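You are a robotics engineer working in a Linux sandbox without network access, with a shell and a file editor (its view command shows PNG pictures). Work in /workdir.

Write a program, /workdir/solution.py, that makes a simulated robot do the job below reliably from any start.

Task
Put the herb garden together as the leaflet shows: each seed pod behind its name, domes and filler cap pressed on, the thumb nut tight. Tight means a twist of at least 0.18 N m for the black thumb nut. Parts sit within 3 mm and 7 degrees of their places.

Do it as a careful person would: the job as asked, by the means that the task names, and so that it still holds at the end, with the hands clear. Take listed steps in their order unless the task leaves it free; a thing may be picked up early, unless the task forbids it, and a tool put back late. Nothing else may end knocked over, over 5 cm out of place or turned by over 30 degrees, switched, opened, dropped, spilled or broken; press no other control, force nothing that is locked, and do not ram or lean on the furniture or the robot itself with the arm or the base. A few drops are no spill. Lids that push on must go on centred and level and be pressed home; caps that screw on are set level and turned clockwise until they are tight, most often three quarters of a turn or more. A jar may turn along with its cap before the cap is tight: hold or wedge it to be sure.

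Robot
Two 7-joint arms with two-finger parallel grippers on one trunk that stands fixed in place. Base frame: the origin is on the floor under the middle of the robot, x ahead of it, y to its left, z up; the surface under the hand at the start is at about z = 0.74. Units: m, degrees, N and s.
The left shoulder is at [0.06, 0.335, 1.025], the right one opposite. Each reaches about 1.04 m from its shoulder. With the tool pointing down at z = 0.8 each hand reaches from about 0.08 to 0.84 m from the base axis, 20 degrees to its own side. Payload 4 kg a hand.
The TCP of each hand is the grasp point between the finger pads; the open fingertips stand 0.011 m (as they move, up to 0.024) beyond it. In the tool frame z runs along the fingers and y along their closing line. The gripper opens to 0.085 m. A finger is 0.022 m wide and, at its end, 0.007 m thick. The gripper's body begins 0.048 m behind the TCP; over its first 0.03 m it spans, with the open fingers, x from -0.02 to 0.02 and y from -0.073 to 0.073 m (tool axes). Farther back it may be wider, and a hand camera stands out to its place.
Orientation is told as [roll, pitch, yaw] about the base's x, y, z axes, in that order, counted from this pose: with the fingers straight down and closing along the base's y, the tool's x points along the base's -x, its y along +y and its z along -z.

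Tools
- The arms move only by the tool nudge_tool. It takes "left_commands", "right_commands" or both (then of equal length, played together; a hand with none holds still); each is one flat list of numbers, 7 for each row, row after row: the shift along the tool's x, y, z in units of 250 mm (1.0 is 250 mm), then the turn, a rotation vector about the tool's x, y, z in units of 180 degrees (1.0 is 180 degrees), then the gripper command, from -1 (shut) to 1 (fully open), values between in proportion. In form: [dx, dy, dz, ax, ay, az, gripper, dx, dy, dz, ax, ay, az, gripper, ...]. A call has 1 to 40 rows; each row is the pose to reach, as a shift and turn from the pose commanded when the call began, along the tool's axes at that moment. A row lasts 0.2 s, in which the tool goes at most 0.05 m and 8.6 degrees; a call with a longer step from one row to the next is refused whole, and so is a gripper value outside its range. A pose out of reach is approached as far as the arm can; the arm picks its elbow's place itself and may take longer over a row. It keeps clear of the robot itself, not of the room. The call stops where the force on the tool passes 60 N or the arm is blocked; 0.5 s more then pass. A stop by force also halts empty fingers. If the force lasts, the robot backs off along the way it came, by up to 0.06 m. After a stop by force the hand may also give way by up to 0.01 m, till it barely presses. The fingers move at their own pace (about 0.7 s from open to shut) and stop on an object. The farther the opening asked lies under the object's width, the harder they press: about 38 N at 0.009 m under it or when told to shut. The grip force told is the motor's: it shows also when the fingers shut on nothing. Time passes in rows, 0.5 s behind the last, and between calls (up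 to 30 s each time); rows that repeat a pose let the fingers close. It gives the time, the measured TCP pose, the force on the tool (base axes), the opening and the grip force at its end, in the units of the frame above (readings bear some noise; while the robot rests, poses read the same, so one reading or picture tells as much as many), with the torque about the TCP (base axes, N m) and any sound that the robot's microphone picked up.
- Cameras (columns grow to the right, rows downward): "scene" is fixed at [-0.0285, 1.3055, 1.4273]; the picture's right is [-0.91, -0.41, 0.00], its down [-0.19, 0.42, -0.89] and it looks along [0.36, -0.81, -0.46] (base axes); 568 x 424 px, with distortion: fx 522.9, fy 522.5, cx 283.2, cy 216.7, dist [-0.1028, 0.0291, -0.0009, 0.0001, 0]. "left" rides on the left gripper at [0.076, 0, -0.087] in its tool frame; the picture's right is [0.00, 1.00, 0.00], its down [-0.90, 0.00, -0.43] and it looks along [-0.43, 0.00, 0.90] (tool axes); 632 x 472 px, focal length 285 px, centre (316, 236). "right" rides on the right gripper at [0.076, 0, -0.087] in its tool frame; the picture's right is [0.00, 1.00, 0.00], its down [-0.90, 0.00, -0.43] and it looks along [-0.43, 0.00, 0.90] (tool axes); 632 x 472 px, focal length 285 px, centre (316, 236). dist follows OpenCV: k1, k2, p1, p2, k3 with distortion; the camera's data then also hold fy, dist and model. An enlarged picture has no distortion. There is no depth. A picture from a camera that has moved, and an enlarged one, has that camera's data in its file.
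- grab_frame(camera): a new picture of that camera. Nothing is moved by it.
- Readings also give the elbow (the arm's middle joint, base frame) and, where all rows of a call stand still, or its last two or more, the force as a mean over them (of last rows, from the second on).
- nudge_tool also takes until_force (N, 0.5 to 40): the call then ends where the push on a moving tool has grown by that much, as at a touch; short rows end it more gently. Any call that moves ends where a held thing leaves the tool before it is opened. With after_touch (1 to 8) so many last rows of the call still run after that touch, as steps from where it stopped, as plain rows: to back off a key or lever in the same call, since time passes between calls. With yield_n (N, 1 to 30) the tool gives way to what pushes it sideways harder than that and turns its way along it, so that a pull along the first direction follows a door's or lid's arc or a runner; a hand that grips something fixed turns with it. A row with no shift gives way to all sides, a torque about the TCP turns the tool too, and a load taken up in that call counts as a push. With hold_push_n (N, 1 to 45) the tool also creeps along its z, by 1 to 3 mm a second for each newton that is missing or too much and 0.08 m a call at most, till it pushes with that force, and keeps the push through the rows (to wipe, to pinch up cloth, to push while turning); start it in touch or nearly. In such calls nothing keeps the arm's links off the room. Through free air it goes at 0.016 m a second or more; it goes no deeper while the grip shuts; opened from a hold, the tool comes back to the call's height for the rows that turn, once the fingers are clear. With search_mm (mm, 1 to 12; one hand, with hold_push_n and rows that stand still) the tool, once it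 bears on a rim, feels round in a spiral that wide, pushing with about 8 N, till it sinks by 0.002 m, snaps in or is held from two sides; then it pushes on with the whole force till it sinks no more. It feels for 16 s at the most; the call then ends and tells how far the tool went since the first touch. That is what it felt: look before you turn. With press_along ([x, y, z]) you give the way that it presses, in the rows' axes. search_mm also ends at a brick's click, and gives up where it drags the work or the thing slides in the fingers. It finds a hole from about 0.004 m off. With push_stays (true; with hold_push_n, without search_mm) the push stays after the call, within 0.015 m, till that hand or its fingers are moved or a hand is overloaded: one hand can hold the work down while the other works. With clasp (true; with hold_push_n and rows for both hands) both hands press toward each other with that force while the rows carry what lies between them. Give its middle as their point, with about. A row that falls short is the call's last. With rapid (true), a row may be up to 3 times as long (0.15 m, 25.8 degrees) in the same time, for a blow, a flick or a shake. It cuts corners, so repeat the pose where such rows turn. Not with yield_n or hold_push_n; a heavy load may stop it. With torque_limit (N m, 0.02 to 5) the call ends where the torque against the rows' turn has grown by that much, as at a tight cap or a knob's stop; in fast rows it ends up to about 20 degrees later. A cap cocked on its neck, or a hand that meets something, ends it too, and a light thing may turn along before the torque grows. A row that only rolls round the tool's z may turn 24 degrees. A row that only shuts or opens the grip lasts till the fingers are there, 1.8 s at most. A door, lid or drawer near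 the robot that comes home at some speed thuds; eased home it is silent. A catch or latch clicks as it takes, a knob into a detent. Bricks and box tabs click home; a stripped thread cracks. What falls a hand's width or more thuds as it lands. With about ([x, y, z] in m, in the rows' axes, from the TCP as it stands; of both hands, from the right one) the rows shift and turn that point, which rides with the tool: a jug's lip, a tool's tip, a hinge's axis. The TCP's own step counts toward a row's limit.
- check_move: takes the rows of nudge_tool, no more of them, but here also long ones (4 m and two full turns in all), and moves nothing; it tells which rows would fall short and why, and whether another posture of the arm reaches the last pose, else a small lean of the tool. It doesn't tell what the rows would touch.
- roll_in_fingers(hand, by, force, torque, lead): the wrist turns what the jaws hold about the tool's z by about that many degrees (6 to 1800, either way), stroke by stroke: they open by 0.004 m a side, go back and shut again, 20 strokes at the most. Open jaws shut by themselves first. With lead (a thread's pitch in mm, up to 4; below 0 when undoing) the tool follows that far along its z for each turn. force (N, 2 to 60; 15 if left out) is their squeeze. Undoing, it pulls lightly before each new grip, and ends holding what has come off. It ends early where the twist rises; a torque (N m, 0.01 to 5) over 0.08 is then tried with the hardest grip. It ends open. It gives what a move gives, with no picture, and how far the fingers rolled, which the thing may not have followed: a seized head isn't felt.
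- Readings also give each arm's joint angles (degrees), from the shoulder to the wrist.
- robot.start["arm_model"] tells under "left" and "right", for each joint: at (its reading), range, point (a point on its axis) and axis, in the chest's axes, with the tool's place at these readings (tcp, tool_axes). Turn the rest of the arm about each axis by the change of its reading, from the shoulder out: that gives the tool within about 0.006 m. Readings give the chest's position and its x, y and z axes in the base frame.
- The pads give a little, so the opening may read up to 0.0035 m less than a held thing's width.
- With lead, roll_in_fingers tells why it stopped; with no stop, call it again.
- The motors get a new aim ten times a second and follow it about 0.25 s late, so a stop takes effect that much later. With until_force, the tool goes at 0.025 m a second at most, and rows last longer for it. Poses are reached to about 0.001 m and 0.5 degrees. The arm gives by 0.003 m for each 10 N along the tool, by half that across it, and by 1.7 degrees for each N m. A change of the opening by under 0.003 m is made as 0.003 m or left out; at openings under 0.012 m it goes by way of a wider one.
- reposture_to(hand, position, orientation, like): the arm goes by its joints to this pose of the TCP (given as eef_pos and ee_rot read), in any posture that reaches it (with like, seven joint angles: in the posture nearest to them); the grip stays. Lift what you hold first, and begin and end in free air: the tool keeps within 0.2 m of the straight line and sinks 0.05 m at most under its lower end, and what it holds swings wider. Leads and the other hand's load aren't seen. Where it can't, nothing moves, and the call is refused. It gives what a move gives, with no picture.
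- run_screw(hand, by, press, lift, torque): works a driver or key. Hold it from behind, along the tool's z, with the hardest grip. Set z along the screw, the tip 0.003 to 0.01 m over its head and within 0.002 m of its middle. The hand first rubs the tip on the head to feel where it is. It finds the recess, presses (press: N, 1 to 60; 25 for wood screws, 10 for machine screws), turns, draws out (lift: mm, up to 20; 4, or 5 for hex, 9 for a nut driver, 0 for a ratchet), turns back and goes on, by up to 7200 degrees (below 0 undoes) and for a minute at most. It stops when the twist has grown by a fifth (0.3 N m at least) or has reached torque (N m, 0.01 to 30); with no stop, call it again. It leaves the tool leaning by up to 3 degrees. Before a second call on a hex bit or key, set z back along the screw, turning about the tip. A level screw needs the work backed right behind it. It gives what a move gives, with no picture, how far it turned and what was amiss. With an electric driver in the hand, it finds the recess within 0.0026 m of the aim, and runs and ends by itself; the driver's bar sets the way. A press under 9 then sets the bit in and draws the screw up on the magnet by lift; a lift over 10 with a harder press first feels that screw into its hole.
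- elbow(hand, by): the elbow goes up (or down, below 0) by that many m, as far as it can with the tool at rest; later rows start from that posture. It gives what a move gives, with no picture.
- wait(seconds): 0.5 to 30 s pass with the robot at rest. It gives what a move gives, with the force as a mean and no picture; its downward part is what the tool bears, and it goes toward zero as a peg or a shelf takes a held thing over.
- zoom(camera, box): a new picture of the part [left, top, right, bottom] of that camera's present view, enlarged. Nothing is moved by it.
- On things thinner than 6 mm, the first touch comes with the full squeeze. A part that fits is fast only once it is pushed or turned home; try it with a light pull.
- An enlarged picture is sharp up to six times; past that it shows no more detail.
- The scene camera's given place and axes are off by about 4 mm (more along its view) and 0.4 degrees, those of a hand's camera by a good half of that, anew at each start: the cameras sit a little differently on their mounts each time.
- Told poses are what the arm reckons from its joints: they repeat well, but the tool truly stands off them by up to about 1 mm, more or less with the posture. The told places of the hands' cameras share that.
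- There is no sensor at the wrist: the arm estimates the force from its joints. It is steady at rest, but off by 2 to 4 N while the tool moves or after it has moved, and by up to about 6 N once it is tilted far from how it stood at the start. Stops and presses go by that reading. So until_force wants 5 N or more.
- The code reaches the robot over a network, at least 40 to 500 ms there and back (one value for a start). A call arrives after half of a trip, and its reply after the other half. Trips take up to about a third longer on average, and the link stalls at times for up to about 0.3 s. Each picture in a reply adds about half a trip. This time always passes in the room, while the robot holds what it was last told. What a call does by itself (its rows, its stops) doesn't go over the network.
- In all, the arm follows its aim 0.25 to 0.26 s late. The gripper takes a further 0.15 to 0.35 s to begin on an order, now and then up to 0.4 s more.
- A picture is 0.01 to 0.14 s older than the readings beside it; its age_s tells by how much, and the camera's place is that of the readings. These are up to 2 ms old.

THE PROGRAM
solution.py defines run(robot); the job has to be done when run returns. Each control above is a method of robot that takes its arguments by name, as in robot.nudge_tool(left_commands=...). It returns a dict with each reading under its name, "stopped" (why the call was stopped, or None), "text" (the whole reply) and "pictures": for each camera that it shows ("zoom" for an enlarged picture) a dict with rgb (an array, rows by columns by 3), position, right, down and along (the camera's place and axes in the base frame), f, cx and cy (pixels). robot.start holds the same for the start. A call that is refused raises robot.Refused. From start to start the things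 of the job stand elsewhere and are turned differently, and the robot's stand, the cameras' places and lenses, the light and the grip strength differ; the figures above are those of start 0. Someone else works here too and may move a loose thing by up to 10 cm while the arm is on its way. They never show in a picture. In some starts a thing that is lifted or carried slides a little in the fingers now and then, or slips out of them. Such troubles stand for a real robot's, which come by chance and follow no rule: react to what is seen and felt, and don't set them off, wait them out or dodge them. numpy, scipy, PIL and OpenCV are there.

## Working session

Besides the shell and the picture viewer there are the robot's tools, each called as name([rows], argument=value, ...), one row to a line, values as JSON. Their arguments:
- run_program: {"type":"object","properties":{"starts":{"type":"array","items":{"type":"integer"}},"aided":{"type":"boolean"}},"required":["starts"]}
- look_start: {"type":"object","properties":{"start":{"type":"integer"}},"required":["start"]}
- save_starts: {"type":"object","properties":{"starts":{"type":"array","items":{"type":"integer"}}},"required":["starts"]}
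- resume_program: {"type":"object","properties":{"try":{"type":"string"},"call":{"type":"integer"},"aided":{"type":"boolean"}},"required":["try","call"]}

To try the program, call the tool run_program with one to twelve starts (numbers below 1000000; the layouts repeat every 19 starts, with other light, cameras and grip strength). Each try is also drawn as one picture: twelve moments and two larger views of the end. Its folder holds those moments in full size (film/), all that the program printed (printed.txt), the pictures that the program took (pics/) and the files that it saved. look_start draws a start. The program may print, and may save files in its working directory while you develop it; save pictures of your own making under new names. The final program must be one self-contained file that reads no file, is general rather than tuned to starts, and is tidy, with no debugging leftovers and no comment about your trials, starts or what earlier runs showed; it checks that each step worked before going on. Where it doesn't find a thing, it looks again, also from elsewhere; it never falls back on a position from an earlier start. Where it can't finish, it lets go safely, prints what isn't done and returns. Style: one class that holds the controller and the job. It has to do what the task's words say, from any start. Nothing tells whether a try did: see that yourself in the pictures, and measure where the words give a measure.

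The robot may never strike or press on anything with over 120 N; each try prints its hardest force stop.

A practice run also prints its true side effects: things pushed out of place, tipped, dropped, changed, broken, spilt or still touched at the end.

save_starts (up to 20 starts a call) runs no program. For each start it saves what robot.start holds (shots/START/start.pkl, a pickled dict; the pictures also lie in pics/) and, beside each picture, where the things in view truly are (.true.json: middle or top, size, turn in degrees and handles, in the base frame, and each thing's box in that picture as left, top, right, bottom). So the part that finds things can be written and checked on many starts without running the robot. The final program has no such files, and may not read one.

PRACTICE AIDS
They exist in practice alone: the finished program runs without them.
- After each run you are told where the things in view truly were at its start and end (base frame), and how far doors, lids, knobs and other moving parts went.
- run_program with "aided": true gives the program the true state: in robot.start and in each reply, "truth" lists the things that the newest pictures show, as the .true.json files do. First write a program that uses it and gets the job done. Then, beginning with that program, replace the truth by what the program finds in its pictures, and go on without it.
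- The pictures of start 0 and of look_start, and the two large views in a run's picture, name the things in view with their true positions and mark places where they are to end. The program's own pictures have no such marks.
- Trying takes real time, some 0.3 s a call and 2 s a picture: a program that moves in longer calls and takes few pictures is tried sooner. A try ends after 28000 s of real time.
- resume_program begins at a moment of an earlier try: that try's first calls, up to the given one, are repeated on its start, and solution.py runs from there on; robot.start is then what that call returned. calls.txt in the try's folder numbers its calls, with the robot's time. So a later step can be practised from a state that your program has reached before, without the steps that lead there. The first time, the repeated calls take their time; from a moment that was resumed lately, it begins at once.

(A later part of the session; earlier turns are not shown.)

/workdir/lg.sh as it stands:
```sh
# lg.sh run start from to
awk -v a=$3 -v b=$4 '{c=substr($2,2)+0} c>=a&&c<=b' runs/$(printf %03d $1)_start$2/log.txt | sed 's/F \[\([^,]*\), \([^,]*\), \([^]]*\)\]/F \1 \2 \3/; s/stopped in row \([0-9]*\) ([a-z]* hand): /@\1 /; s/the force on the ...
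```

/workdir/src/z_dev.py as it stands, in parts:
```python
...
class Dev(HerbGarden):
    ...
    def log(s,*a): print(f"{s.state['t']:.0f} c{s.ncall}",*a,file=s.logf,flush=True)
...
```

run_program(starts=[20,23,37], aided=true)

```text
start 20: the program ran to its end; ended at 2569 s after 1022 calls; force stops 0; side effects: herb gauge on the floor; picture: runs/019_start20/film.png
truly, at the start (base frame, m): herb trough middle [0.679, 0.087, 0.776], turned 101.0 degrees; grey planter deck middle [0.443, 0.103, 0.755], turned -79.0 degrees; net basket middle [0.407, -0.395, 0.768], turned -133.0 degrees; green basil pod middle [0.501, -0.119, 0.767], turned -121.0 degrees; net basket middle [0.581, -0.168, 0.768], turned 86.0 degrees; purple chive pod middle [0.54, -0.233, 0.767], turned -106.0 degrees; net basket middle [0.387, -0.13, 0.768], turned -160.0 degrees; yellow dill pod middle [0.605, -0.244, 0.767], turned -117.0 degrees; net basket middle [0.769, -0.181, 0.768], turned 32.0 degrees; red thyme pod middle [0.455, -0.214, 0.767], turned 149.0 degrees; orange dipstick middle [0.38, 0.358, 0.775], turned 119.0 degrees; lamp post middle [0.67, 0.345, 0.836], turned -90.0 degrees; white lamp hood middle [0.623, 0.526, 0.75], turned -8.0 degrees; clear dome middle [0.41, -0.302, 0.758], turned -90.0 degrees; clear dome middle [0.497, -0.344, 0.758], turned -140.0 degrees; clear dome middle [0.593, -0.317, 0.758], turned -103.0 degrees
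truly, at the end (base frame, m): herb trough middle [0.558, 0.04, 0.776], turned 101.0 degrees; grey planter deck middle [0.575, 0.042, 0.819], turned 101.0 degrees; net basket middle [0.606, -0.071, 0.798], turned -92.0 degrees; green basil pod middle [0.606, -0.072, 0.813], turned -123.0 degrees; net basket middle [0.581, -0.168, 0.768], turned 86.0 degrees; purple chive pod middle [0.54, -0.233, 0.767], turned -106.0 degrees; net basket middle [0.204, -0.067, 0.066], turned 168.0 degrees; yellow dill pod middle [0.605, -0.244, 0.767], turned -117.0 degrees; red thyme pod middle [0.455, -0.214, 0.767], turned 149.0 degrees; lamp post middle [0.5, 0.028, 0.861], turned -79.0 degrees; white lamp hood middle [0.547, 0.037, 0.927], turned 101.0 degrees; clear dome middle [0.612, -0.068, 0.858], turned 15.0 degrees; clear dome middle [0.498, -0.338, 0.758], turned -143.0 degrees; clear dome middle [0.593, -0.317, 0.758], turned -103.0 degrees; clear dome middle [0.723, -0.294, 0.758], turned -104.0 degrees; blue filler cap middle [0.78, 0.44, 0.752], turned 75.0 degrees
Trying again, as the deck slipped out of the fingers.
Trying again, as the basket slipped out of the fingers.
Trying again, as the dome slipped out of the fingers.
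Trying again, as the right arm fell short of its goal.
Trying again, as the right arm fell short of its goal.
SKIP the dome is not seen in its place
Trying again, as the cap slipped out of the fingers.
Trying again, as the fingers did not get hold of the cap.
Trying again, as the fingers did not get hold of the cap.
SKIP the fingers did not get hold of the cap
Trying again, as the dipstick slipped out of the fingers.
Trying again, as no dipstick was found.
Trying again, as no dipstick was found.
SKIP no dipstick was found
Trying again, as the post slipped out of the fingers.
Trying again, as the post is no longer where it was.
Trying again, as the post is no longer where it was.
Trying again, as the hood slipped out of the fingers.
Trying again, as the nut slipped out of the fingers.
Trying again, as the nut did not go into its place.
Trying again, as the nut did not go into its place.
SKIP the nut did not go into its place
The herb garden is put together.

start 23: the program ran to its end; ended at 4017 s after 1467 calls; force stops 0; side effects: none; picture: runs/019_start23/film.png
truly, at the start (base frame, m): herb trough middle [0.674, 0.126, 0.776], turned -86.0 degrees; grey planter deck middle [0.498, 0.095, 0.755], turned -88.0 degrees; net basket middle [0.584, -0.431, 0.768], turned 98.0 degrees; green basil pod middle [0.657, -0.201, 0.767], turned -79.0 degrees; net basket middle [0.869, 0.051, 0.768], turned -89.0 degrees; purple chive pod middle [0.439, -0.18, 0.767], turned 58.0 degrees; net basket middle [0.815, -0.075, 0.768], turned -158.0 degrees; yellow dill pod middle [0.728, -0.223, 0.767], turned 175.0 degrees; net basket middle [0.628, -0.119, 0.768], turned -128.0 degrees; red thyme pod middle [0.491, -0.138, 0.767], turned -96.0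 degrees; orange dipstick middle [0.812, 0.144, 0.775], turned -173.0 degrees; lamp post middle [0.72, 0.345, 0.836], turned -90.0 degrees; white lamp hood middle [0.659, 0.509, 0.75], turned -155.0 degrees; clear dome middle [0.473, -0.323, 0.758], turned -74.0 degrees; clear dome middle [0.568, -0.272, 0.758], turned -90.0 degrees; clear dome middle [0.646, -0.293, 0.758], turned -19.0 degrees
truly, at the end (base frame, m): herb trough middle [0.536, 0.076, 0.776], turned -86.0 degrees; grey planter deck middle [0.518, 0.074, 0.819], turned -86.0 degrees; net basket middle [0.48, -0.426, 0.768], turned 81.0 degrees; green basil pod middle [0.503, 0.189, 0.813], turned -1.0 degrees; net basket middle [0.869, 0.051, 0.768], turned -89.0 degrees; purple chive pod middle [0.439, -0.18, 0.767], turned 58.0 degrees; net basket middle [0.815, -0.075, 0.768], turned -158.0 degrees; yellow dill pod middle [0.728, -0.223, 0.767], turned 175.0 degrees; net basket middle [0.502, 0.19, 0.798], turned -74.0 degrees; red thyme pod middle [0.491, -0.138, 0.767], turned -96.0 degrees; orange dipstick middle [0.827, 0.173, 0.75], turned 157.0 degrees; lamp post middle [0.557, -0.226, 0.749], turned -19.0 degrees; white lamp hood middle [0.676, -0.023, 0.75], turned 55.0 degrees; clear dome middle [0.688, 0.018, 0.758], turned 171.0 degrees; clear dome middle [0.502, 0.19, 0.837], turned -42.0 degrees; clear dome middle [0.646, -0.293, 0.758], turned -19.0 degrees
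Trying again, as the deck slipped out of the fingers.
Trying again, as the basket slipped out of the fingers.
Trying again, as the basil slipped out of the fingers.
Trying again, as the dome slipped out of the fingers.
Trying again, as the dome could not be measured.
Trying again, as the dome did not go into its place.
Trying again, as the cap slipped out of the fingers.
Trying again, as the cap did not go into its place.
Trying again, as the cap is not seen in its place.
SKIP the cap did not go into its place
Trying again, as the dipstick slipped out of the fingers.
Trying again, as no hand can get at the dipstick.
Trying again, as no hand can get at the dipstick.
SKIP no hand can get at the dipstick
Trying again, as the post slipped out of the fingers.
Trying again, as the post is no longer where it was.
Trying again, as the post is no longer where it was.
SKIP no hand can bring the post to its place
Trying again, as the hood slipped out of the fingers.
Trying again, as no hand can bring the hood to its place.
Trying again, as no hand can bring the hood to its place.
SKIP no hand can bring the hood to its place
Trying again, as the nut slipped out of the fingers.
Trying again, as the nut came off the stud.
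Trying again, as no hand can get at the nut.
SKIP no hand can get at the nut
The herb garden is put together.

start 37: the program ran to its end; ended at 1773 s after 767 calls; force stops 0; side effects: herb knob is still touched; picture: runs/019_start37/film.png
truly, at the start (base frame, m): herb trough middle [0.678, -0.027, 0.776], turned 7.0 degrees; grey planter deck middle [0.422, -0.021, 0.755], turned 92.0 degrees; net basket middle [0.394, -0.507, 0.768], turned -56.0 degrees; green basil pod middle [0.665, -0.219, 0.767], turned -177.0 degrees; net basket middle [0.491, -0.251, 0.768], turned 74.0 degrees; purple chive pod middle [0.39, -0.264, 0.767], turned -74.0 degrees; net basket middle [0.593, -0.203, 0.768], turned 168.0 degrees; yellow dill pod middle [0.811, -0.188, 0.767], turned -66.0 degrees; net basket middle [0.72, -0.509, 0.768], turned 55.0 degrees; red thyme pod middle [0.569, -0.318, 0.767], turned -96.0 degrees; orange dipstick middle [0.583, 0.119, 0.775], turned 64.0 degrees; lamp post middle [0.67, 0.245, 0.836], turned -90.0 degrees; white lamp hood middle [0.625, 0.446, 0.75], turned 13.0 degrees; clear dome middle [0.4, -0.347, 0.758], turned -82.0 degrees; clear dome middle [0.473, -0.464, 0.758], turned -99.0 degrees; clear dome middle [0.592, -0.458, 0.758], turned -58.0 degrees
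truly, at the end (base frame, m): herb trough middle [0.549, -0.047, 0.776], turned 7.0 degrees; grey planter deck middle [0.552, -0.066, 0.819], turned 7.0 degrees; net basket middle [0.438, -0.088, 0.798], turned 8.0 degrees; green basil pod middle [0.636, -0.151, 0.755], turned -157.0 degrees; net basket middle [0.491, -0.251, 0.768], turned 74.0 degrees; purple chive pod middle [0.39, -0.264, 0.767], turned -74.0 degrees; net basket middle [0.459, 0.1, 0.768], turned -157.0 degrees; yellow dill pod middle [0.811, -0.188, 0.767], turned -66.0 degrees; net basket middle [0.72, -0.509, 0.768], turned 55.0 degrees; red thyme pod middle [0.569, -0.318, 0.767], turned -96.0 degrees; orange dipstick middle [0.465, -0.041, 0.795], turned 36.0 degrees; lamp post middle [0.542, 0.012, 0.861], turned 97.0 degrees; white lamp hood middle [0.548, -0.036, 0.928], turned 7.0 degrees; clear dome middle [0.438, -0.088, 0.837], turned -53.0 degrees; clear dome middle [0.473, -0.464, 0.758], turned -99.0 degrees; clear dome middle [0.592, -0.458, 0.758], turned -58.0 degrees
Trying again, as the deck was not seen well enough to calibrate on.
Trying again, as the deck slipped out of the fingers.
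Trying again, as the basket slipped out of the fingers.
Trying again, as the basil slipped out of the fingers.
Trying again, as no hand can get at the basil.
Trying again, as no hand can get at the basil.
SKIP no hand can get at the basil
Trying again, as the dome slipped out of the fingers.
Trying again, as the cap slipped out of the fingers.
Trying again, as the dipstick slipped out of the fingers.
Trying again, as the dipstick is no longer where it was.
Trying again, as the post slipped out of the fingers.
Trying again, as no hand can bring the post to its place.
Trying again, as the place of the post could not be measured.
Trying again, as the hood slipped out of the fingers.
Trying again, as the nut slipped out of the fingers.
Trying again, as the nut slipped out of the fingers.
Trying again, as the right arm fell short of its goal.
SKIP the right arm fell short of its goal
The herb garden is put together.
Trying again, as the right arm fell short of its goal.
Trying again, as the right arm fell short of its goal.
Trying again, as the right arm fell short of its goal.
SKIP the right arm fell short of its goal
```

```bash
cd /workdir; cat > ev.sh <<'E'
# ev.sh run start from to [width]
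awk -v a=$3 -v b=$4 '{c=substr($2,2)+0} c>=a&&c<=b' runs/$(printf %03d $1)_start$2/log.txt | grep -v '  \. \|locate_trough (True\|relocate_trough\| view \| aim  \| pick  \| insert  \| inspect  \|let_go  \|None) (\|install RAISED\|insert RAISED\|pick RAISED\|resists' | sed 's/, / /g; s/ ([0-9]*s)$//; s/\.\([0-9]\) / /g; s/-0 /0 /g; s/Setback//; s/ =*$//' | tr -d "'[]{}()" | cut -d' ' -f2- | cut -c1-${5:-130}
E
sh ev.sh 19 20 36 560 | grep -v "locate [a-z]* True\|plan_pick.* 0 [0-9][0-9] [0-9] *$" | head -90
```

```text
c42 DROP deck 1
c44 aim RAISED the deck slipped out of the fingers
c64 recover  
c74 locate_held 1 0 35 180 0 -89.9 err0 0 -0.1 yaw100 tilt0
c79 draw_near
c83 is_seated deck True 1 1 1.28 err0 0 0.0 yaw101 tilt0
c83 install deck
c89 DROP basket 2
c91 aim RAISED the basket slipped out of the fingers
c128 recover basket 
c136 locate_held 0 0 65 -180 0 -15.3 err0 0 -0.4 yaw-92 tilt0
c142 is_seated basket True 1 1.15 0.66 err0 0 0.0 yaw-92 tilt0
c142 install basket
c150 locate_held 0 0 66 179 0 15.0 err0 0 -0.0 yaw-125 tilt0
c156 is_seated basil True 0.98 0 0.91 err0 0 0.0 yaw-126 tilt0
c156 install basil
c162 DROP dome 2
c164 aim RAISED the dome slipped out of the fingers
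c200 recover basket 
c208 locate_held -1 0 28 -179 0 45.0 err0 -3 -1.1 yaw15 tilt178
c213 aim RAISED the right arm fell short of its goal
c213 let_go RAISED the right arm fell short of its goal
c213 recover RAISED the right arm fell short of its goal
c215 locate_held -3 0 28 -179 0 45.0 err0 -4 -1.4 yaw18 tilt178
c255 recover basket 
c263 locate_held -3 0 27 179 0 30.0 err-2 -1 0.2 yaw15 tilt180
c278 is_seated dome False 0.49 7.25 0.11 err-5 -2 -21.0 yaw15 tilt180
c280 is_seated dome False 0.66 14.76 0.11 err-5 -2 -21.0 yaw15 tilt180
c282 is_seated dome False 0.61 6.58 0.04 err-5 -2 -21.0 yaw15 tilt180
c285 is_seated dome False 0.67 7.01 0.0 err-6 -2 -21.0 yaw15 tilt180
c285 inspect RAISED the dome is not seen in its place
c285 press_home RAISED the dome is not seen in its place
c285 SKIP the dome is not seen in its place
c285 plan_pick cap left 255 -8 44 3 
c292 DROP cap 1
c294 aim RAISED the cap slipped out of the fingers
c331 recover basket dome 598 -78 837 20 90 0.0 err3 -16 -20.9 yaw15 tilt180
c331 plan_pick cap left 270 -16 44 5 
c376 recover basket dome 606 -78 837 -60 90 0.0 err3 5 -20.9 yaw15 tilt180 cap 685 416 753 93 90 0.0 
c376 plan_pick cap left 0 -108 44 11 455 -87 753 70 90 0.0
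c379 locate cap False 0.59 1 0.91 685 416 753 93 90 0.0 
c379 relocate cap 685 408 740 0 0 -0.0 
c379 plan_pick cap left 255 -8 44 2 
c423 recover basket dome 614 -60 810 0 0 -0.0 err2 7 -30.0 yaw15 tilt180
c423 plan_pick cap left 270 -16 44 5 
c431 SKIP the fingers did not get hold of the cap
c437 DROP dipstick 4
c439 aim RAISED the dipstick slipped out of the fingers
c476 recover basket dipstick dome 597 -77 837 26 90 0.0 err1 -17 -20.9 yaw15 tilt180
c512 recover basket dipstick dome 606 -78 837 -62 90 0.0 err3 6 -20.9 yaw15 tilt180
c548 recover basket dipstick dome 599 -77 837 22 90 0.0 err3 -16 -20.9 yaw15 tilt180
c548 SKIP no dipstick was found
c551 locate_top post True 0.81 116 669 345 746 0 0 -90.0 err0 0 0.5 yaw-90 tilt0
c553 locate_top post True 0.87 129 669 345 746 0 0 -90.2 err0 0 0.5 yaw-90 tilt0
c555 DROP post 4
c557 aim RAISED the post slipped out of the fingers
```

```bash
cd /workdir && sh ev.sh 19 20 556 1100 150| grep -v "locate [a-z]* True\|locate_held\|is_seated.*True" | cut -c1-140 | head -50; echo; sh lg.sh 19 20 208 213 140
```

```text
c557 aim RAISED the post slipped out of the fingers
c594 recover basket dipstick dome 603 -78 837 -54 90 0.0 err2 4 -20.9 yaw15 tilt180
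c594 plan_pick post left 270 0 34 1 
c597 locate_top post False 0.19 37 669 344 746 0 0 -90.0 err-42 -55 87.5 yaw-125 tilt90
c634 recover basket dipstick dome 598 -77 837 23 90 0.0 err2 -17 -20.9 yaw15 tilt180
c634 plan_pick post left 270 0 34 1 
c637 locate_top post False 0.18 32 669 345 746 0 0 -90.0 err-42 -55 87.5 yaw-125 tilt90
c674 recover basket dipstick post 638 452 748 35 90 0.0 err0 0 -0.1 yaw-125 tilt90 dome 609 -79 837 -76 90 0.0 err1 6 -20.9 yaw15 tilt180 ca
c674 plan_pick post left 180 90 34 6 366 87 748 -70 90 0.0
c687 plan_pick post left 180 53 34 3 
c692 plan_pick post left 180 53 34 3 
c706 install post
c706 plan_pick hood left 270 0 40 3 
c712 DROP hood 1
c714 aim RAISED the hood slipped out of the fingers
c751 recover basket dipstick dome 603 -77 837 -51 90 0.0 err3 4 -20.9 yaw15 tilt180
c751 plan_pick hood left 270 0 40 4 
c762 locate_top post True 0 123 499 28 770 0 0 100.7 err0 0 0.5 yaw-79 tilt0
c768 install hood
c768 plan_pick nut left 60 0 46 2 
c774 DROP nut 4
c776 aim RAISED the nut slipped out of the fingers
c813 recover basket dome dipstick cap 783 451 753 109 90 0.0 
c813 plan_pick nut left 180 0 46 3 
c823 locate_top hood True 0.77 81 548 38 919 0 0 100.9 err1 1 1.9 yaw101 tilt4
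c831 locate_top hood True 0.79 81 547 38 920 0 0 100.8 err1 0 2.1 yaw101 tilt4
c839 locate_top hood True 0.78 80 548 36 920 0 0 100.9 err1 0 2.0 yaw101 tilt4
c847 locate_top hood True 0.78 81 548 37 920 0 0 100.9 err1 0 3.0 yaw101 tilt4
c895 recover basket dome dipstick 
c895 plan_pick nut right 210 0 46 2 
c904 locate_top hood True 0.77 81 548 36 919 0 0 101.1 err1 0 2.1 yaw101 tilt4
c912 locate_top hood True 0.78 81 548 37 918 0 0 101.2 err1 0 1.9 yaw101 tilt4
c920 locate_top hood True 0.77 81 548 37 918 0 0 101.1 err1 0 1.4 yaw101 tilt4
c928 locate_top hood True 0.77 81 547 37 918 0 0 101.1 err1 0 1.2 yaw101 tilt4
c975 recover basket dome dipstick cap 782 451 753 105 90 0.0 
c975 plan_pick nut right 210 0 46 2 
c984 locate_top hood True 0.77 81 547 36 918 1 0 101.0 err1 0 1.0 yaw101 tilt4
c992 locate_top hood True 0.76 81 547 36 917 1 0 101.1 err0 0 0.9 yaw101 tilt4
c1000 locate_top hood True 0.76 81 547 37 917 1 0 101.0 err0 0 0.8 yaw101 tilt4
c1008 locate_top hood True 0.77 81 547 37 917 1 0 101.1 err0 0 0.7 yaw101 tilt4
c1013 SKIP the nut did not go into its place

c208 view 76 right aim
c208 locate_held (-1.6 0.4 28.4 -179.8 -0.1 45.0 err0.8 -3.4 -1.1 yaw15.0 tilt178)
c208 locate_trough (True (0.99 194 0) 575.9 42.3 740.0 -0.0 0.0 101.0 err-0.3 -1.3 -0.0 yaw101.0 tilt0)
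c209   . r 4  604.5 -67.9 871.6 0.3 0.1 -94.0 F -2.5 -0.3 -0.8 g 54.8 16.3  
c210   . r 1  606.4 -67.3 867.6 0.1 0.4 -93.9 F -3.6 1.6 9.5 g 54.4 17.0  
c211   . r 1  606.0 -67.2 867.2 0.5 0.2 -93.9 F -2.2 1.2 15.7 g 54.8 18.6  
c212   . r 1  606.2 -67.5 866.4 0.3 0.2 -93.8 F -4.4 2.6 21.8 g 54.8 18.0  
c212 insert RAISED Setback(the right arm fell short of its goal)
c212 install RAISED Setback(the right arm fell short of its goal)
c213   . r 11  436.9 -151.5 839.9 -0.3 -0.8 -90.1 F -0.2 -0.4 0.4 g 54.8 17.4  
c213 aim RAISED Setback(the right arm fell short of its goal)
c213 insert RAISED Setback(the right arm fell short of its goal)
c213 let_go RAISED Setback(the right arm fell short of its goal)
c213 recover RAISED Setback(the right arm fell short of its goal)
```

```bash
cd /workdir && sh ev.sh 19 37 60 1100 170| grep -v "locate [a-z]* True\|is_seated.*True\|plan_pick.* -*[0-9]* -*[0-9]* [0-9][0-9] [0-9]* *$" | head -70
```

```text
c60 calib 0.6
c60 survey deck 401 -54 740 0 0 92.2 trough 681 -45 740 0 0 7.3 leaflet 824 324 740 0 0 -94.8 hood 624 445 740 0 0 12.9 holder 670 244 740 0 0 -89.9 post 670 244 746 0 0 
c67 DROP deck 1
c69 aim RAISED the deck slipped out of the fingers
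c88 recover  
c97 locate_held 0 0 35 179 0 -89.9 err0 1 -0.4 yaw7 tilt0
c102 draw_near
c105 install deck
c111 DROP basket 4
c113 aim RAISED the basket slipped out of the fingers
c132 recover  
c141 locate_held 0 1 66 179 0 -30.1 err0 0 -0.1 yaw6 tilt0
c147 install basket
c153 DROP basil 1
c155 aim RAISED the basil slipped out of the fingers
c174 recover  basil 647 -175 755 -112 90 0.0 err1 0 -0.0 yaw-157 tilt90
c174 plan_pick basket right 195 0 63 1 460 100 740 0 0 0.0
c174 plan_pick basket right 195 0 63 1 460 100 740 0 0 0.0
c183 locate_held 0 0 65 179 0 14.9 err0 0 -0.1 yaw-157 tilt0
c187 make_room
c187 make_room RAISED no hand can get at the basil
c206 recover  basil 647 -175 755 -112 90 0.0 err0 0 -0.0 yaw-157 tilt90
c206 make_room RAISED no hand can get at the basil
c226 recover  basil 647 -175 755 -112 90 0.0 err0 0 -0.0 yaw-157 tilt90
c226 make_room RAISED no hand can get at the basil
c226 SKIP no hand can get at the basil
c233 DROP dome 1
c235 aim RAISED the dome slipped out of the fingers
c254 recover  basil 647 -175 755 -112 90 0.0 err0 0 -0.0 yaw-157 tilt90
c263 locate_held 0 0 28 179 0 -15.0 err0 0 -0.9 yaw-51 tilt0
c271 install dome
c278 DROP cap 3
c280 aim RAISED the cap slipped out of the fingers
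c300 recover  basil 647 -175 755 -112 90 0.0 err1 0 -0.0 yaw-157 tilt90 cap 547 173 753 86 90 0.0 
c300 plan_pick cap left 180 90 44 3 475 187 753 -70 90 0.0
c309 locate_held -13 0 19 -24 -89 -154.7 
c313 plan_pick cap left 180 53 44 8 480 200 740 0 0 0.0
c323 locate_held -11 -1 28 -178 -53 0.3 
c336 locate_held 0 0 36 180 0 -30.2 
c347 press_home
c350 install cap
c356 DROP dipstick 3
c358 aim RAISED the dipstick slipped out of the fingers
c378 recover  basil 647 -175 755 -112 90 0.0 err0 0 -0.0 yaw-157 tilt90 dipstick 579 120 747 0 86 -26.9 err0 0 -0.2 yaw64 tilt85
c378 plan_pick dipstick left 180 90 38 0 464 262 747 0 86 -70.0
c386 locate_held -58 0 19 165 -89 14.4 err0 0 -0.5 yaw20 tilt85
c390 plan_pick dipstick right 0 -53 38 4 560 120 740 0 0 0.0
c399 locate_held 46 0 55 179 -52 -179.9 err0 0 0.4 yaw59 tilt2
c408 locate dipstick False 0.96 1 0.28 560 119 740 0 0 -30.0 err0 0 -0.5 yaw59 tilt0
c408 relocate RAISED the dipstick is no longer where it was
c427 recover  basil 647 -175 755 -112 90 0.0 err0 0 -0.0 yaw-157 tilt90
c435 locate_held 0 0 78 -179 0 -90.3 err0 0 0.4 yaw37 tilt1
c441 install dipstick
c444 locate_top post True 0.81 116 669 245 746 0 0 -89.8 err0 0 0.5 yaw-90 tilt0
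c446 locate_top post True 0.79 129 670 245 746 0 0 -90.0 err0 0 0.5 yaw-90 tilt0
c448 DROP post 3
c450 aim RAISED the post slipped out of the fingers
c470 recover  post 657 158 748 176 90 0.0 err-1 0 -0.1 yaw4 tilt90 basil 647 -175 755 -112 90 0.0 err0 0 -0.0 yaw-157 tilt90
c470 plan_pick post left 0 -90 34 4 486 252 748 70 90 0.0
c478 locate_held 127 0 18 26 -89 -26.9 err0 0 0.7 yaw81 tilt90
c482 plan_pick post left 0 -90 27 8 486 252 748 70 90 0.0
c491 locate_held 128 0 19 55 -89 -55.8 err0 0 -0.1 yaw-26 tilt90
c495 plan_pick post left 0 -90 27 8 486 252 748 70 90 0.0
c504 locate_held 129 0 18 26 -89 -26.1 err0 0 0.2 yaw-95 tilt90
c508 plan_pick post left 0 -90 27 8 486 252 748 70 90 0.0
c517 locate_held 129 0 18 0 -89 0.5 err0 0 0.6 yaw-8 tilt90
c521 plan_pick post left 0 -90 27 8 486 252 748 70 90 0.0
c530 locate_held 128 0 18 41 -89 -41.8 err0 0 0.5 yaw-76 tilt90
c554 recover  post 488 252 748 70 90 0.0 err0 0 -0.1 yaw110 tilt90 basil 647 -175 755 -112 90 0.0 err0 0 -0.0 yaw-157 tilt90
c554 plan_pick post left 180 90 27 7 486 252 748 70 90 0.0
```

```bash
cd /workdir && sh ev.sh 19 37 555 1100 120| grep -v "locate [a-z]* True\|is_seated.*True" | head -42; sh lg.sh 19 37 735 770 135 | grep -v "RAISED" | cut -c1-135 | head -36
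```

```text
c562 locate_held -130 0 20 77 -89 102.0 err0 0 -0.6 yaw-177 tilt90
c566 plan_pick post right 0 -62 34 13 
c576 locate_held 113 -1 82 179 -62 -179.9 err0 0 1.2 yaw97 tilt0
c576 locate_trough False 0 0 21 551 -64 740 0 0 7.0 err0 0 0.0 yaw7 tilt0
c586 locate_held 114 -1 82 179 -62 -179.8 err1 -1 1.0 yaw97 tilt0
c586 locate_trough False 0 0 21 550 -65 740 0 0 7.0 err0 0 0.0 yaw7 tilt0
c596 locate_held 115 0 82 179 -62 -179.8 err0 -1 1.1 yaw97 tilt1
c596 locate_trough False 0 0 21 550 -64 740 0 0 7.1 err0 0 0.0 yaw7 tilt0
c606 locate_held 115 0 82 179 -62 -179.7 err0 -1 0.8 yaw97 tilt1
c606 locate_trough False 0 0 21 551 -64 740 0 0 7.0 err0 0 0.0 yaw7 tilt0
c613 aim RAISED the place of the post could not be measured
c616 locate_held 115 0 82 179 -62 -179.7 err0 -1 0.4 yaw90 tilt1
c641 recover  basil 647 -175 755 -112 90 0.0 err0 0 -0.0 yaw-157 tilt90
c641 plan_pick post left 270 0 34 0 
c643 locate_top post True 0.81 114 669 246 746 0 0 -89.2 err0 0 -0.5 yaw91 tilt0
c645 locate_top post True 0.89 127 669 246 746 0 0 -88.9 err0 0 -0.5 yaw91 tilt0
c649 locate_held 0 1 144 179 0 89.6 err0 0 -0.2 yaw97 tilt0
c655 install post
c655 plan_pick hood left 270 0 40 1 
c661 DROP hood 1
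c663 aim RAISED the hood slipped out of the fingers
c683 recover  basil 647 -175 755 -112 90 0.0 err1 0 -0.0 yaw-157 tilt90
c683 plan_pick hood left 270 0 40 1 
c691 locate_held -4 0 26 179 0 90.2 err0 0 0.8 yaw7 tilt0
c692 locate_top post True 0.82 124 541 13 770 0 0 7.1 err0 0 0.5 yaw97 tilt0
c698 install hood
c698 plan_pick nut left 285 0 46 2 
c704 DROP nut 2
c706 aim RAISED the nut slipped out of the fingers
c726 recover  basil 647 -175 755 -113 90 0.0 err0 0 -0.0 yaw-157 tilt90
c726 plan_pick nut left 165 0 46 2 
c733 aim RAISED the nut slipped out of the fingers
c753 recover  basil 647 -175 755 -113 90 0.0 err1 0 -0.0 yaw-157 tilt90 nut 398 135 755 -111 90 0.0 
c753 plan_pick nut right 180 53 46 8 420 200 740 0 0 0.0
c762 aim RAISED the right arm fell short of its goal
c763 aim RAISED the right arm fell short of its goal
c763 let_go RAISED the right arm fell short of its goal
c763 recover RAISED the right arm fell short of its goal
c763 SKIP the right arm fell short of its goal
c764 aim RAISED the right arm fell short of its goal
c764 let_go RAISED the right arm fell short of its goal
c765 aim RAISED the right arm fell short of its goal
c735   . l 2  416.4 155.9 1022.3 -0.2 0.0 -176.0 F -1.6 -0.5 -1.5 g 34.0 0.1  
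c735 let_go 
c736   . l 10  400.0 520.2 1069.2 -0.3 0.0 -120.6 F -1.7 -1.6 0.4 g 34.0 0.0  
c737   . r 10  399.6 -132.1 1098.7 -0.1 -0.1 -149.1 F 0.2 -0.5 0.4 g 85.3 0.1  
c738 view 243 right recover
c739   . r 5  589.7 -128.8 1101.0 0.3 20.1 -158.6 F 1.5 -2.1 1.1 g 85.3 0.1  
c740 view 244 right recover
c741   . r 9  590.5 -449.5 1099.5 -0.2 19.9 167.6 F -0.4 -0.3 0.9 g 85.3 0.0  
c742 view 245 right recover
c743   . r 5  420.1 -500.9 1099.3 0.2 -0.1 155.7 F -0.1 -0.4 0.6 g 85.3 0.1  
c744 view 246 right recover
c745   . r 2  399.7 -520.1 1070.3 -0.2 -0.1 151.5 F 0.5 -0.5 0.0 g 85.3 0.1  
c746   . l 13  398.4 129.7 1100.6 -0.1 0.2 148.4 F -1.8 -0.3 -0.8 g 85.3 0.1  
c747 view 247 left recover
c748   . l 5  591.4 131.2 1099.0 0.1 19.6 159.2 F -0.3 -0.1 -1.3 g 85.3 0.0  
c749 view 248 left recover
c750   . l 8  588.9 450.5 1099.7 0.1 20.0 -167.7 F 0.1 -0.8 -1.2 g 85.3 0.1  
c751 view 249 left recover
c752   . l 5  420.3 499.7 1099.6 0.1 0.4 -155.2 F -0.1 -1.0 -1.6 g 85.3 0.2  
c753 view 250 left recover
c753 relocate_trough (0.69 551.6 -65.0 740.0 0.0 0.0 7.0 err0.3 0.4 0.0 yaw7.0 tilt0)
c753 recover ( (basil 647.6 -175.5 755.0 -113.0 90.0 0.0 err1.1 0.3 -0.0 yaw-157.0 tilt90) (nut 398.3 135.8 755.2 -111.6 90.0 0.0 ))
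c753 plan_pick (nut (right 180 53 46 8.1 420.0 200.0 740.0 0.0 0.0 0.0))
c754   . l 2  400.4 520.1 1069.7 0.0 -0.2 -151.7 F -1.9 -1.8 -0.7 g 85.3 0.1  
c755   . r 25  390.7 157.7 854.4 0.1 -37.3 -68.3 F 0.1 -0.2 3.0 g 46.1 0.0  
c756 view 251 right pick
c756 locate (nut True 0.84 1.0 0.88 397.8 137.1 755.2 -112.8 90.0 0.0 )
c757   . r 4  388.9 160.2 801.8 -0.2 -36.8 -67.3 F 0.4 -0.3 2.0 g 46.1 0.1  
c758 view 252 right pick
c758 locate (nut True 0.92 1.0 0.85 397.8 137.3 755.2 -114.1 90.0 0.0 )
c759   . r 8 uf: 6 387.8 159.2 770.2 0.1 -37.2 -67.5 F 0.4 -0.9 2.9 g 46.1 0.1  
c760   . r 1  387.9 159.4 770.6 0.1 -37.2 -67.5 F 0.5 -0.8 3.1 g 30.0 17.8  
c761   . r 30  371.8 224.9 875.7 -2.6 46.6 157.7 F 2.2 -1.7 0.7 g 30.0 17.6  
c762   . r 3  371.8 225.0 876.1 -2.7 46.6 157.7 F 1.9 -1.6 1.4 g 30.0 17.1  
c763   . r 2  371.8 224.9 876.0 -2.7 46.6 157.7 F 2.0 -1.7 1.3 g 30.0 17.1  
c763 SKIP the right arm fell short of its goal
```

```bash
cd /workdir && sh ev.sh 19 23 80 1500 150| grep -v "locate [a-z]* True\|is_seated.*True\|locate_held\|locate_top hood True" | awk '{k=$2 $3 $4 $5; if(k!=p) print; p=k}' | cut -c1-135 | head -95
```

```text
c81 install deck
c81 plan_pick basket right 165 0 63 2 
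c88 DROP basket 1
c90 aim RAISED the basket slipped out of the fingers
c126 recover basket 
c126 plan_pick basket right 165 0 63 1 
c140 install basket
c140 plan_pick basil right 165 0 46 1 
c146 DROP basil 4
c148 aim RAISED the basil slipped out of the fingers
c184 recover basket basil 643 -208 755 149 90 0.0 err0 1 -0.0 yaw-60 tilt90
c184 plan_pick basil right 0 -108 46 8 668 -32 755 -70 90 0.0
c196 plan_pick basil left 0 -38 46 10 660 0 740 0 0 0.0
c210 plan_pick basil left 345 0 46 0 
c225 install basil
c225 plan_pick dome right 90 0 70 8 
c232 DROP dome 2
c234 aim RAISED the dome slipped out of the fingers
c270 recover basket 
c270 plan_pick dome right 165 0 70 7 
c272 locate dome False 0.57 1 0.77 550 -404 740 0 0 -0.0 err0 1 0.0 yaw156 tilt180
c272 relocate dome 549 -404 740 0 0 0.0 err-1 1 -0.0 yaw156 tilt180
c272 plan_pick dome right 165 0 70 7 
c274 locate dome False 0.51 1 0.79 549 -404 740 0 0 0.0 err-1 1 -0.0 yaw156 tilt180
c274 relocate dome 550 -405 740 0 0 0.0 err-1 0 0.0 yaw156 tilt180
c274 plan_pick dome right 165 0 70 7 
c276 locate dome False 0.54 1 0.78 550 -405 740 0 0 0.0 err-1 0 0.0 yaw156 tilt180
c276 relocate dome 549 -405 740 0 0 0.0 err-1 1 0.0 yaw156 tilt180
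c276 plan_pick dome right 165 0 70 7 
c278 locate dome False 0.57 1 0.76 549 -405 740 0 0 0.0 err-1 1 0.0 yaw156 tilt180
c278 relocate dome 549 -405 740 0 0 -0.0 err-1 0 0.0 yaw156 tilt180
c278 plan_pick dome right 165 0 70 7 
c280 locate dome False 0.56 1 0.78 549 -405 740 0 0 -0.0 err-1 0 0.0 yaw156 tilt180
c280 relocate dome 549 -404 740 0 0 -0.0 err-1 1 0.0 yaw156 tilt180
c280 plan_pick dome right 165 0 70 7 
c282 locate dome False 0.52 1 0.8 549 -404 740 0 0 -0.0 err-1 1 0.0 yaw156 tilt180
c282 relocate dome 549 -405 740 0 0 -0.0 err-1 1 0.0 yaw156 tilt180
c282 plan_pick dome right 165 0 70 7 
c284 locate dome False 0.54 1 0.76 549 -405 740 0 0 -0.0 err-1 1 0.0 yaw156 tilt180
c284 relocate dome 549 -404 740 0 0 -0.0 err-1 1 0.0 yaw156 tilt180
c320 recover basket 
c320 plan_pick dome right 165 0 70 7 
c322 locate dome False 0.46 1 0.74 551 -404 740 0 0 0.0 err0 1 0.0 yaw156 tilt180
c322 relocate dome 549 -406 740 0 0 0.0 err-2 0 -0.0 yaw156 tilt180
c322 plan_pick dome right 165 0 70 7 
c324 locate dome False 0.57 1 0.76 549 -406 740 0 0 0.0 err-2 0 -0.0 yaw156 tilt180
c324 relocate dome 549 -405 740 0 0 0.0 err-1 0 0.0 yaw156 tilt180
c324 plan_pick dome right 165 0 70 7 
c326 locate dome False 0.57 1 0.77 549 -405 740 0 0 0.0 err-1 0 0.0 yaw156 tilt180
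c326 relocate dome 549 -406 740 0 0 0.0 err-2 0 -0.0 yaw156 tilt180
c326 plan_pick dome right 165 0 70 7 
c403 recover basket 
c403 plan_pick dome right 180 0 70 7 
c421 install dome
c421 plan_pick cap left 180 0 44 1 
c428 DROP cap 3
c430 aim RAISED the cap slipped out of the fingers
c467 recover basket 
c467 plan_pick cap left 240 0 44 1 
c545 recover basket cap 580 -146 753 100 90 0.0 
c545 plan_pick cap right 0 -38 44 6 460 -280 740 0 0 0.0
c547 locate cap False 0.55 1 0.62 580 -146 753 100 90 0.0 
c547 relocate cap 577 -160 740 0 0 0.0 
c547 plan_pick cap right 300 0 44 0 
c592 is_seated cap False 0.39 3.59 0.1 
c594 is_seated cap False 0.45 10.55 0.48 
c596 is_seated cap False 0.43 5.41 0.15 
c599 is_seated cap False 0.57 5.81 0.12 
c599 inspect RAISED the cap is not seen in its place
c599 press_home RAISED the cap is not seen in its place
c635 recover basket cap 561 1 810 0 0 -0.0 
c635 plan_pick cap right 210 0 44 0 
c669 SKIP the cap did not go into its place
c669 plan_pick dipstick left 30 -25 38 9 
c677 DROP dipstick 4
c679 aim RAISED the dipstick slipped out of the fingers
c722 recover basket cap 451 -290 753 -57 90 0.0  dipstick 810 142 747 0 86 63.4 
c722 make_room RAISED no hand can get at the dipstick
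c758 recover basket dipstick 810 142 747 0 86 63.6 
c758 make_room RAISED no hand can get at the dipstick
c794 recover basket cap 454 -292 753 -72 90 0.0  dipstick 810 142 747 0 86 63.5 
c794 make_room RAISED no hand can get at the dipstick
c794 SKIP no hand can get at the dipstick
c794 plan_pick post left 270 0 34 1 
c797 locate_top post True 0.83 118 719 345 746 0 0 -89.8 
c799 locate_top post True 0.87 127 719 345 746 0 0 -89.9 
c801 DROP post 2
c803 aim RAISED the post slipped out of the fingers
c840 recover basket cap 455 -293 753 -75 90 0.0  dipstick 810 142 747 0 86 63.3 
c840 plan_pick post left 270 0 34 1 
c843 locate_top post False 0.24 116 719 345 746 0 0 -89.9 
c880 recover basket cap 459 -265 753 91 90 0.0  dipstick 810 142 747 0 86 63.5 
c880 plan_pick post left 270 0 34 1 
c883 locate_top post False 0.24 117 719 345 746 0 0 -89.9 
c920 recover basket post 695 435 748 37 90 0.0  dipstick 810 142 747 0 86 63.5 
```

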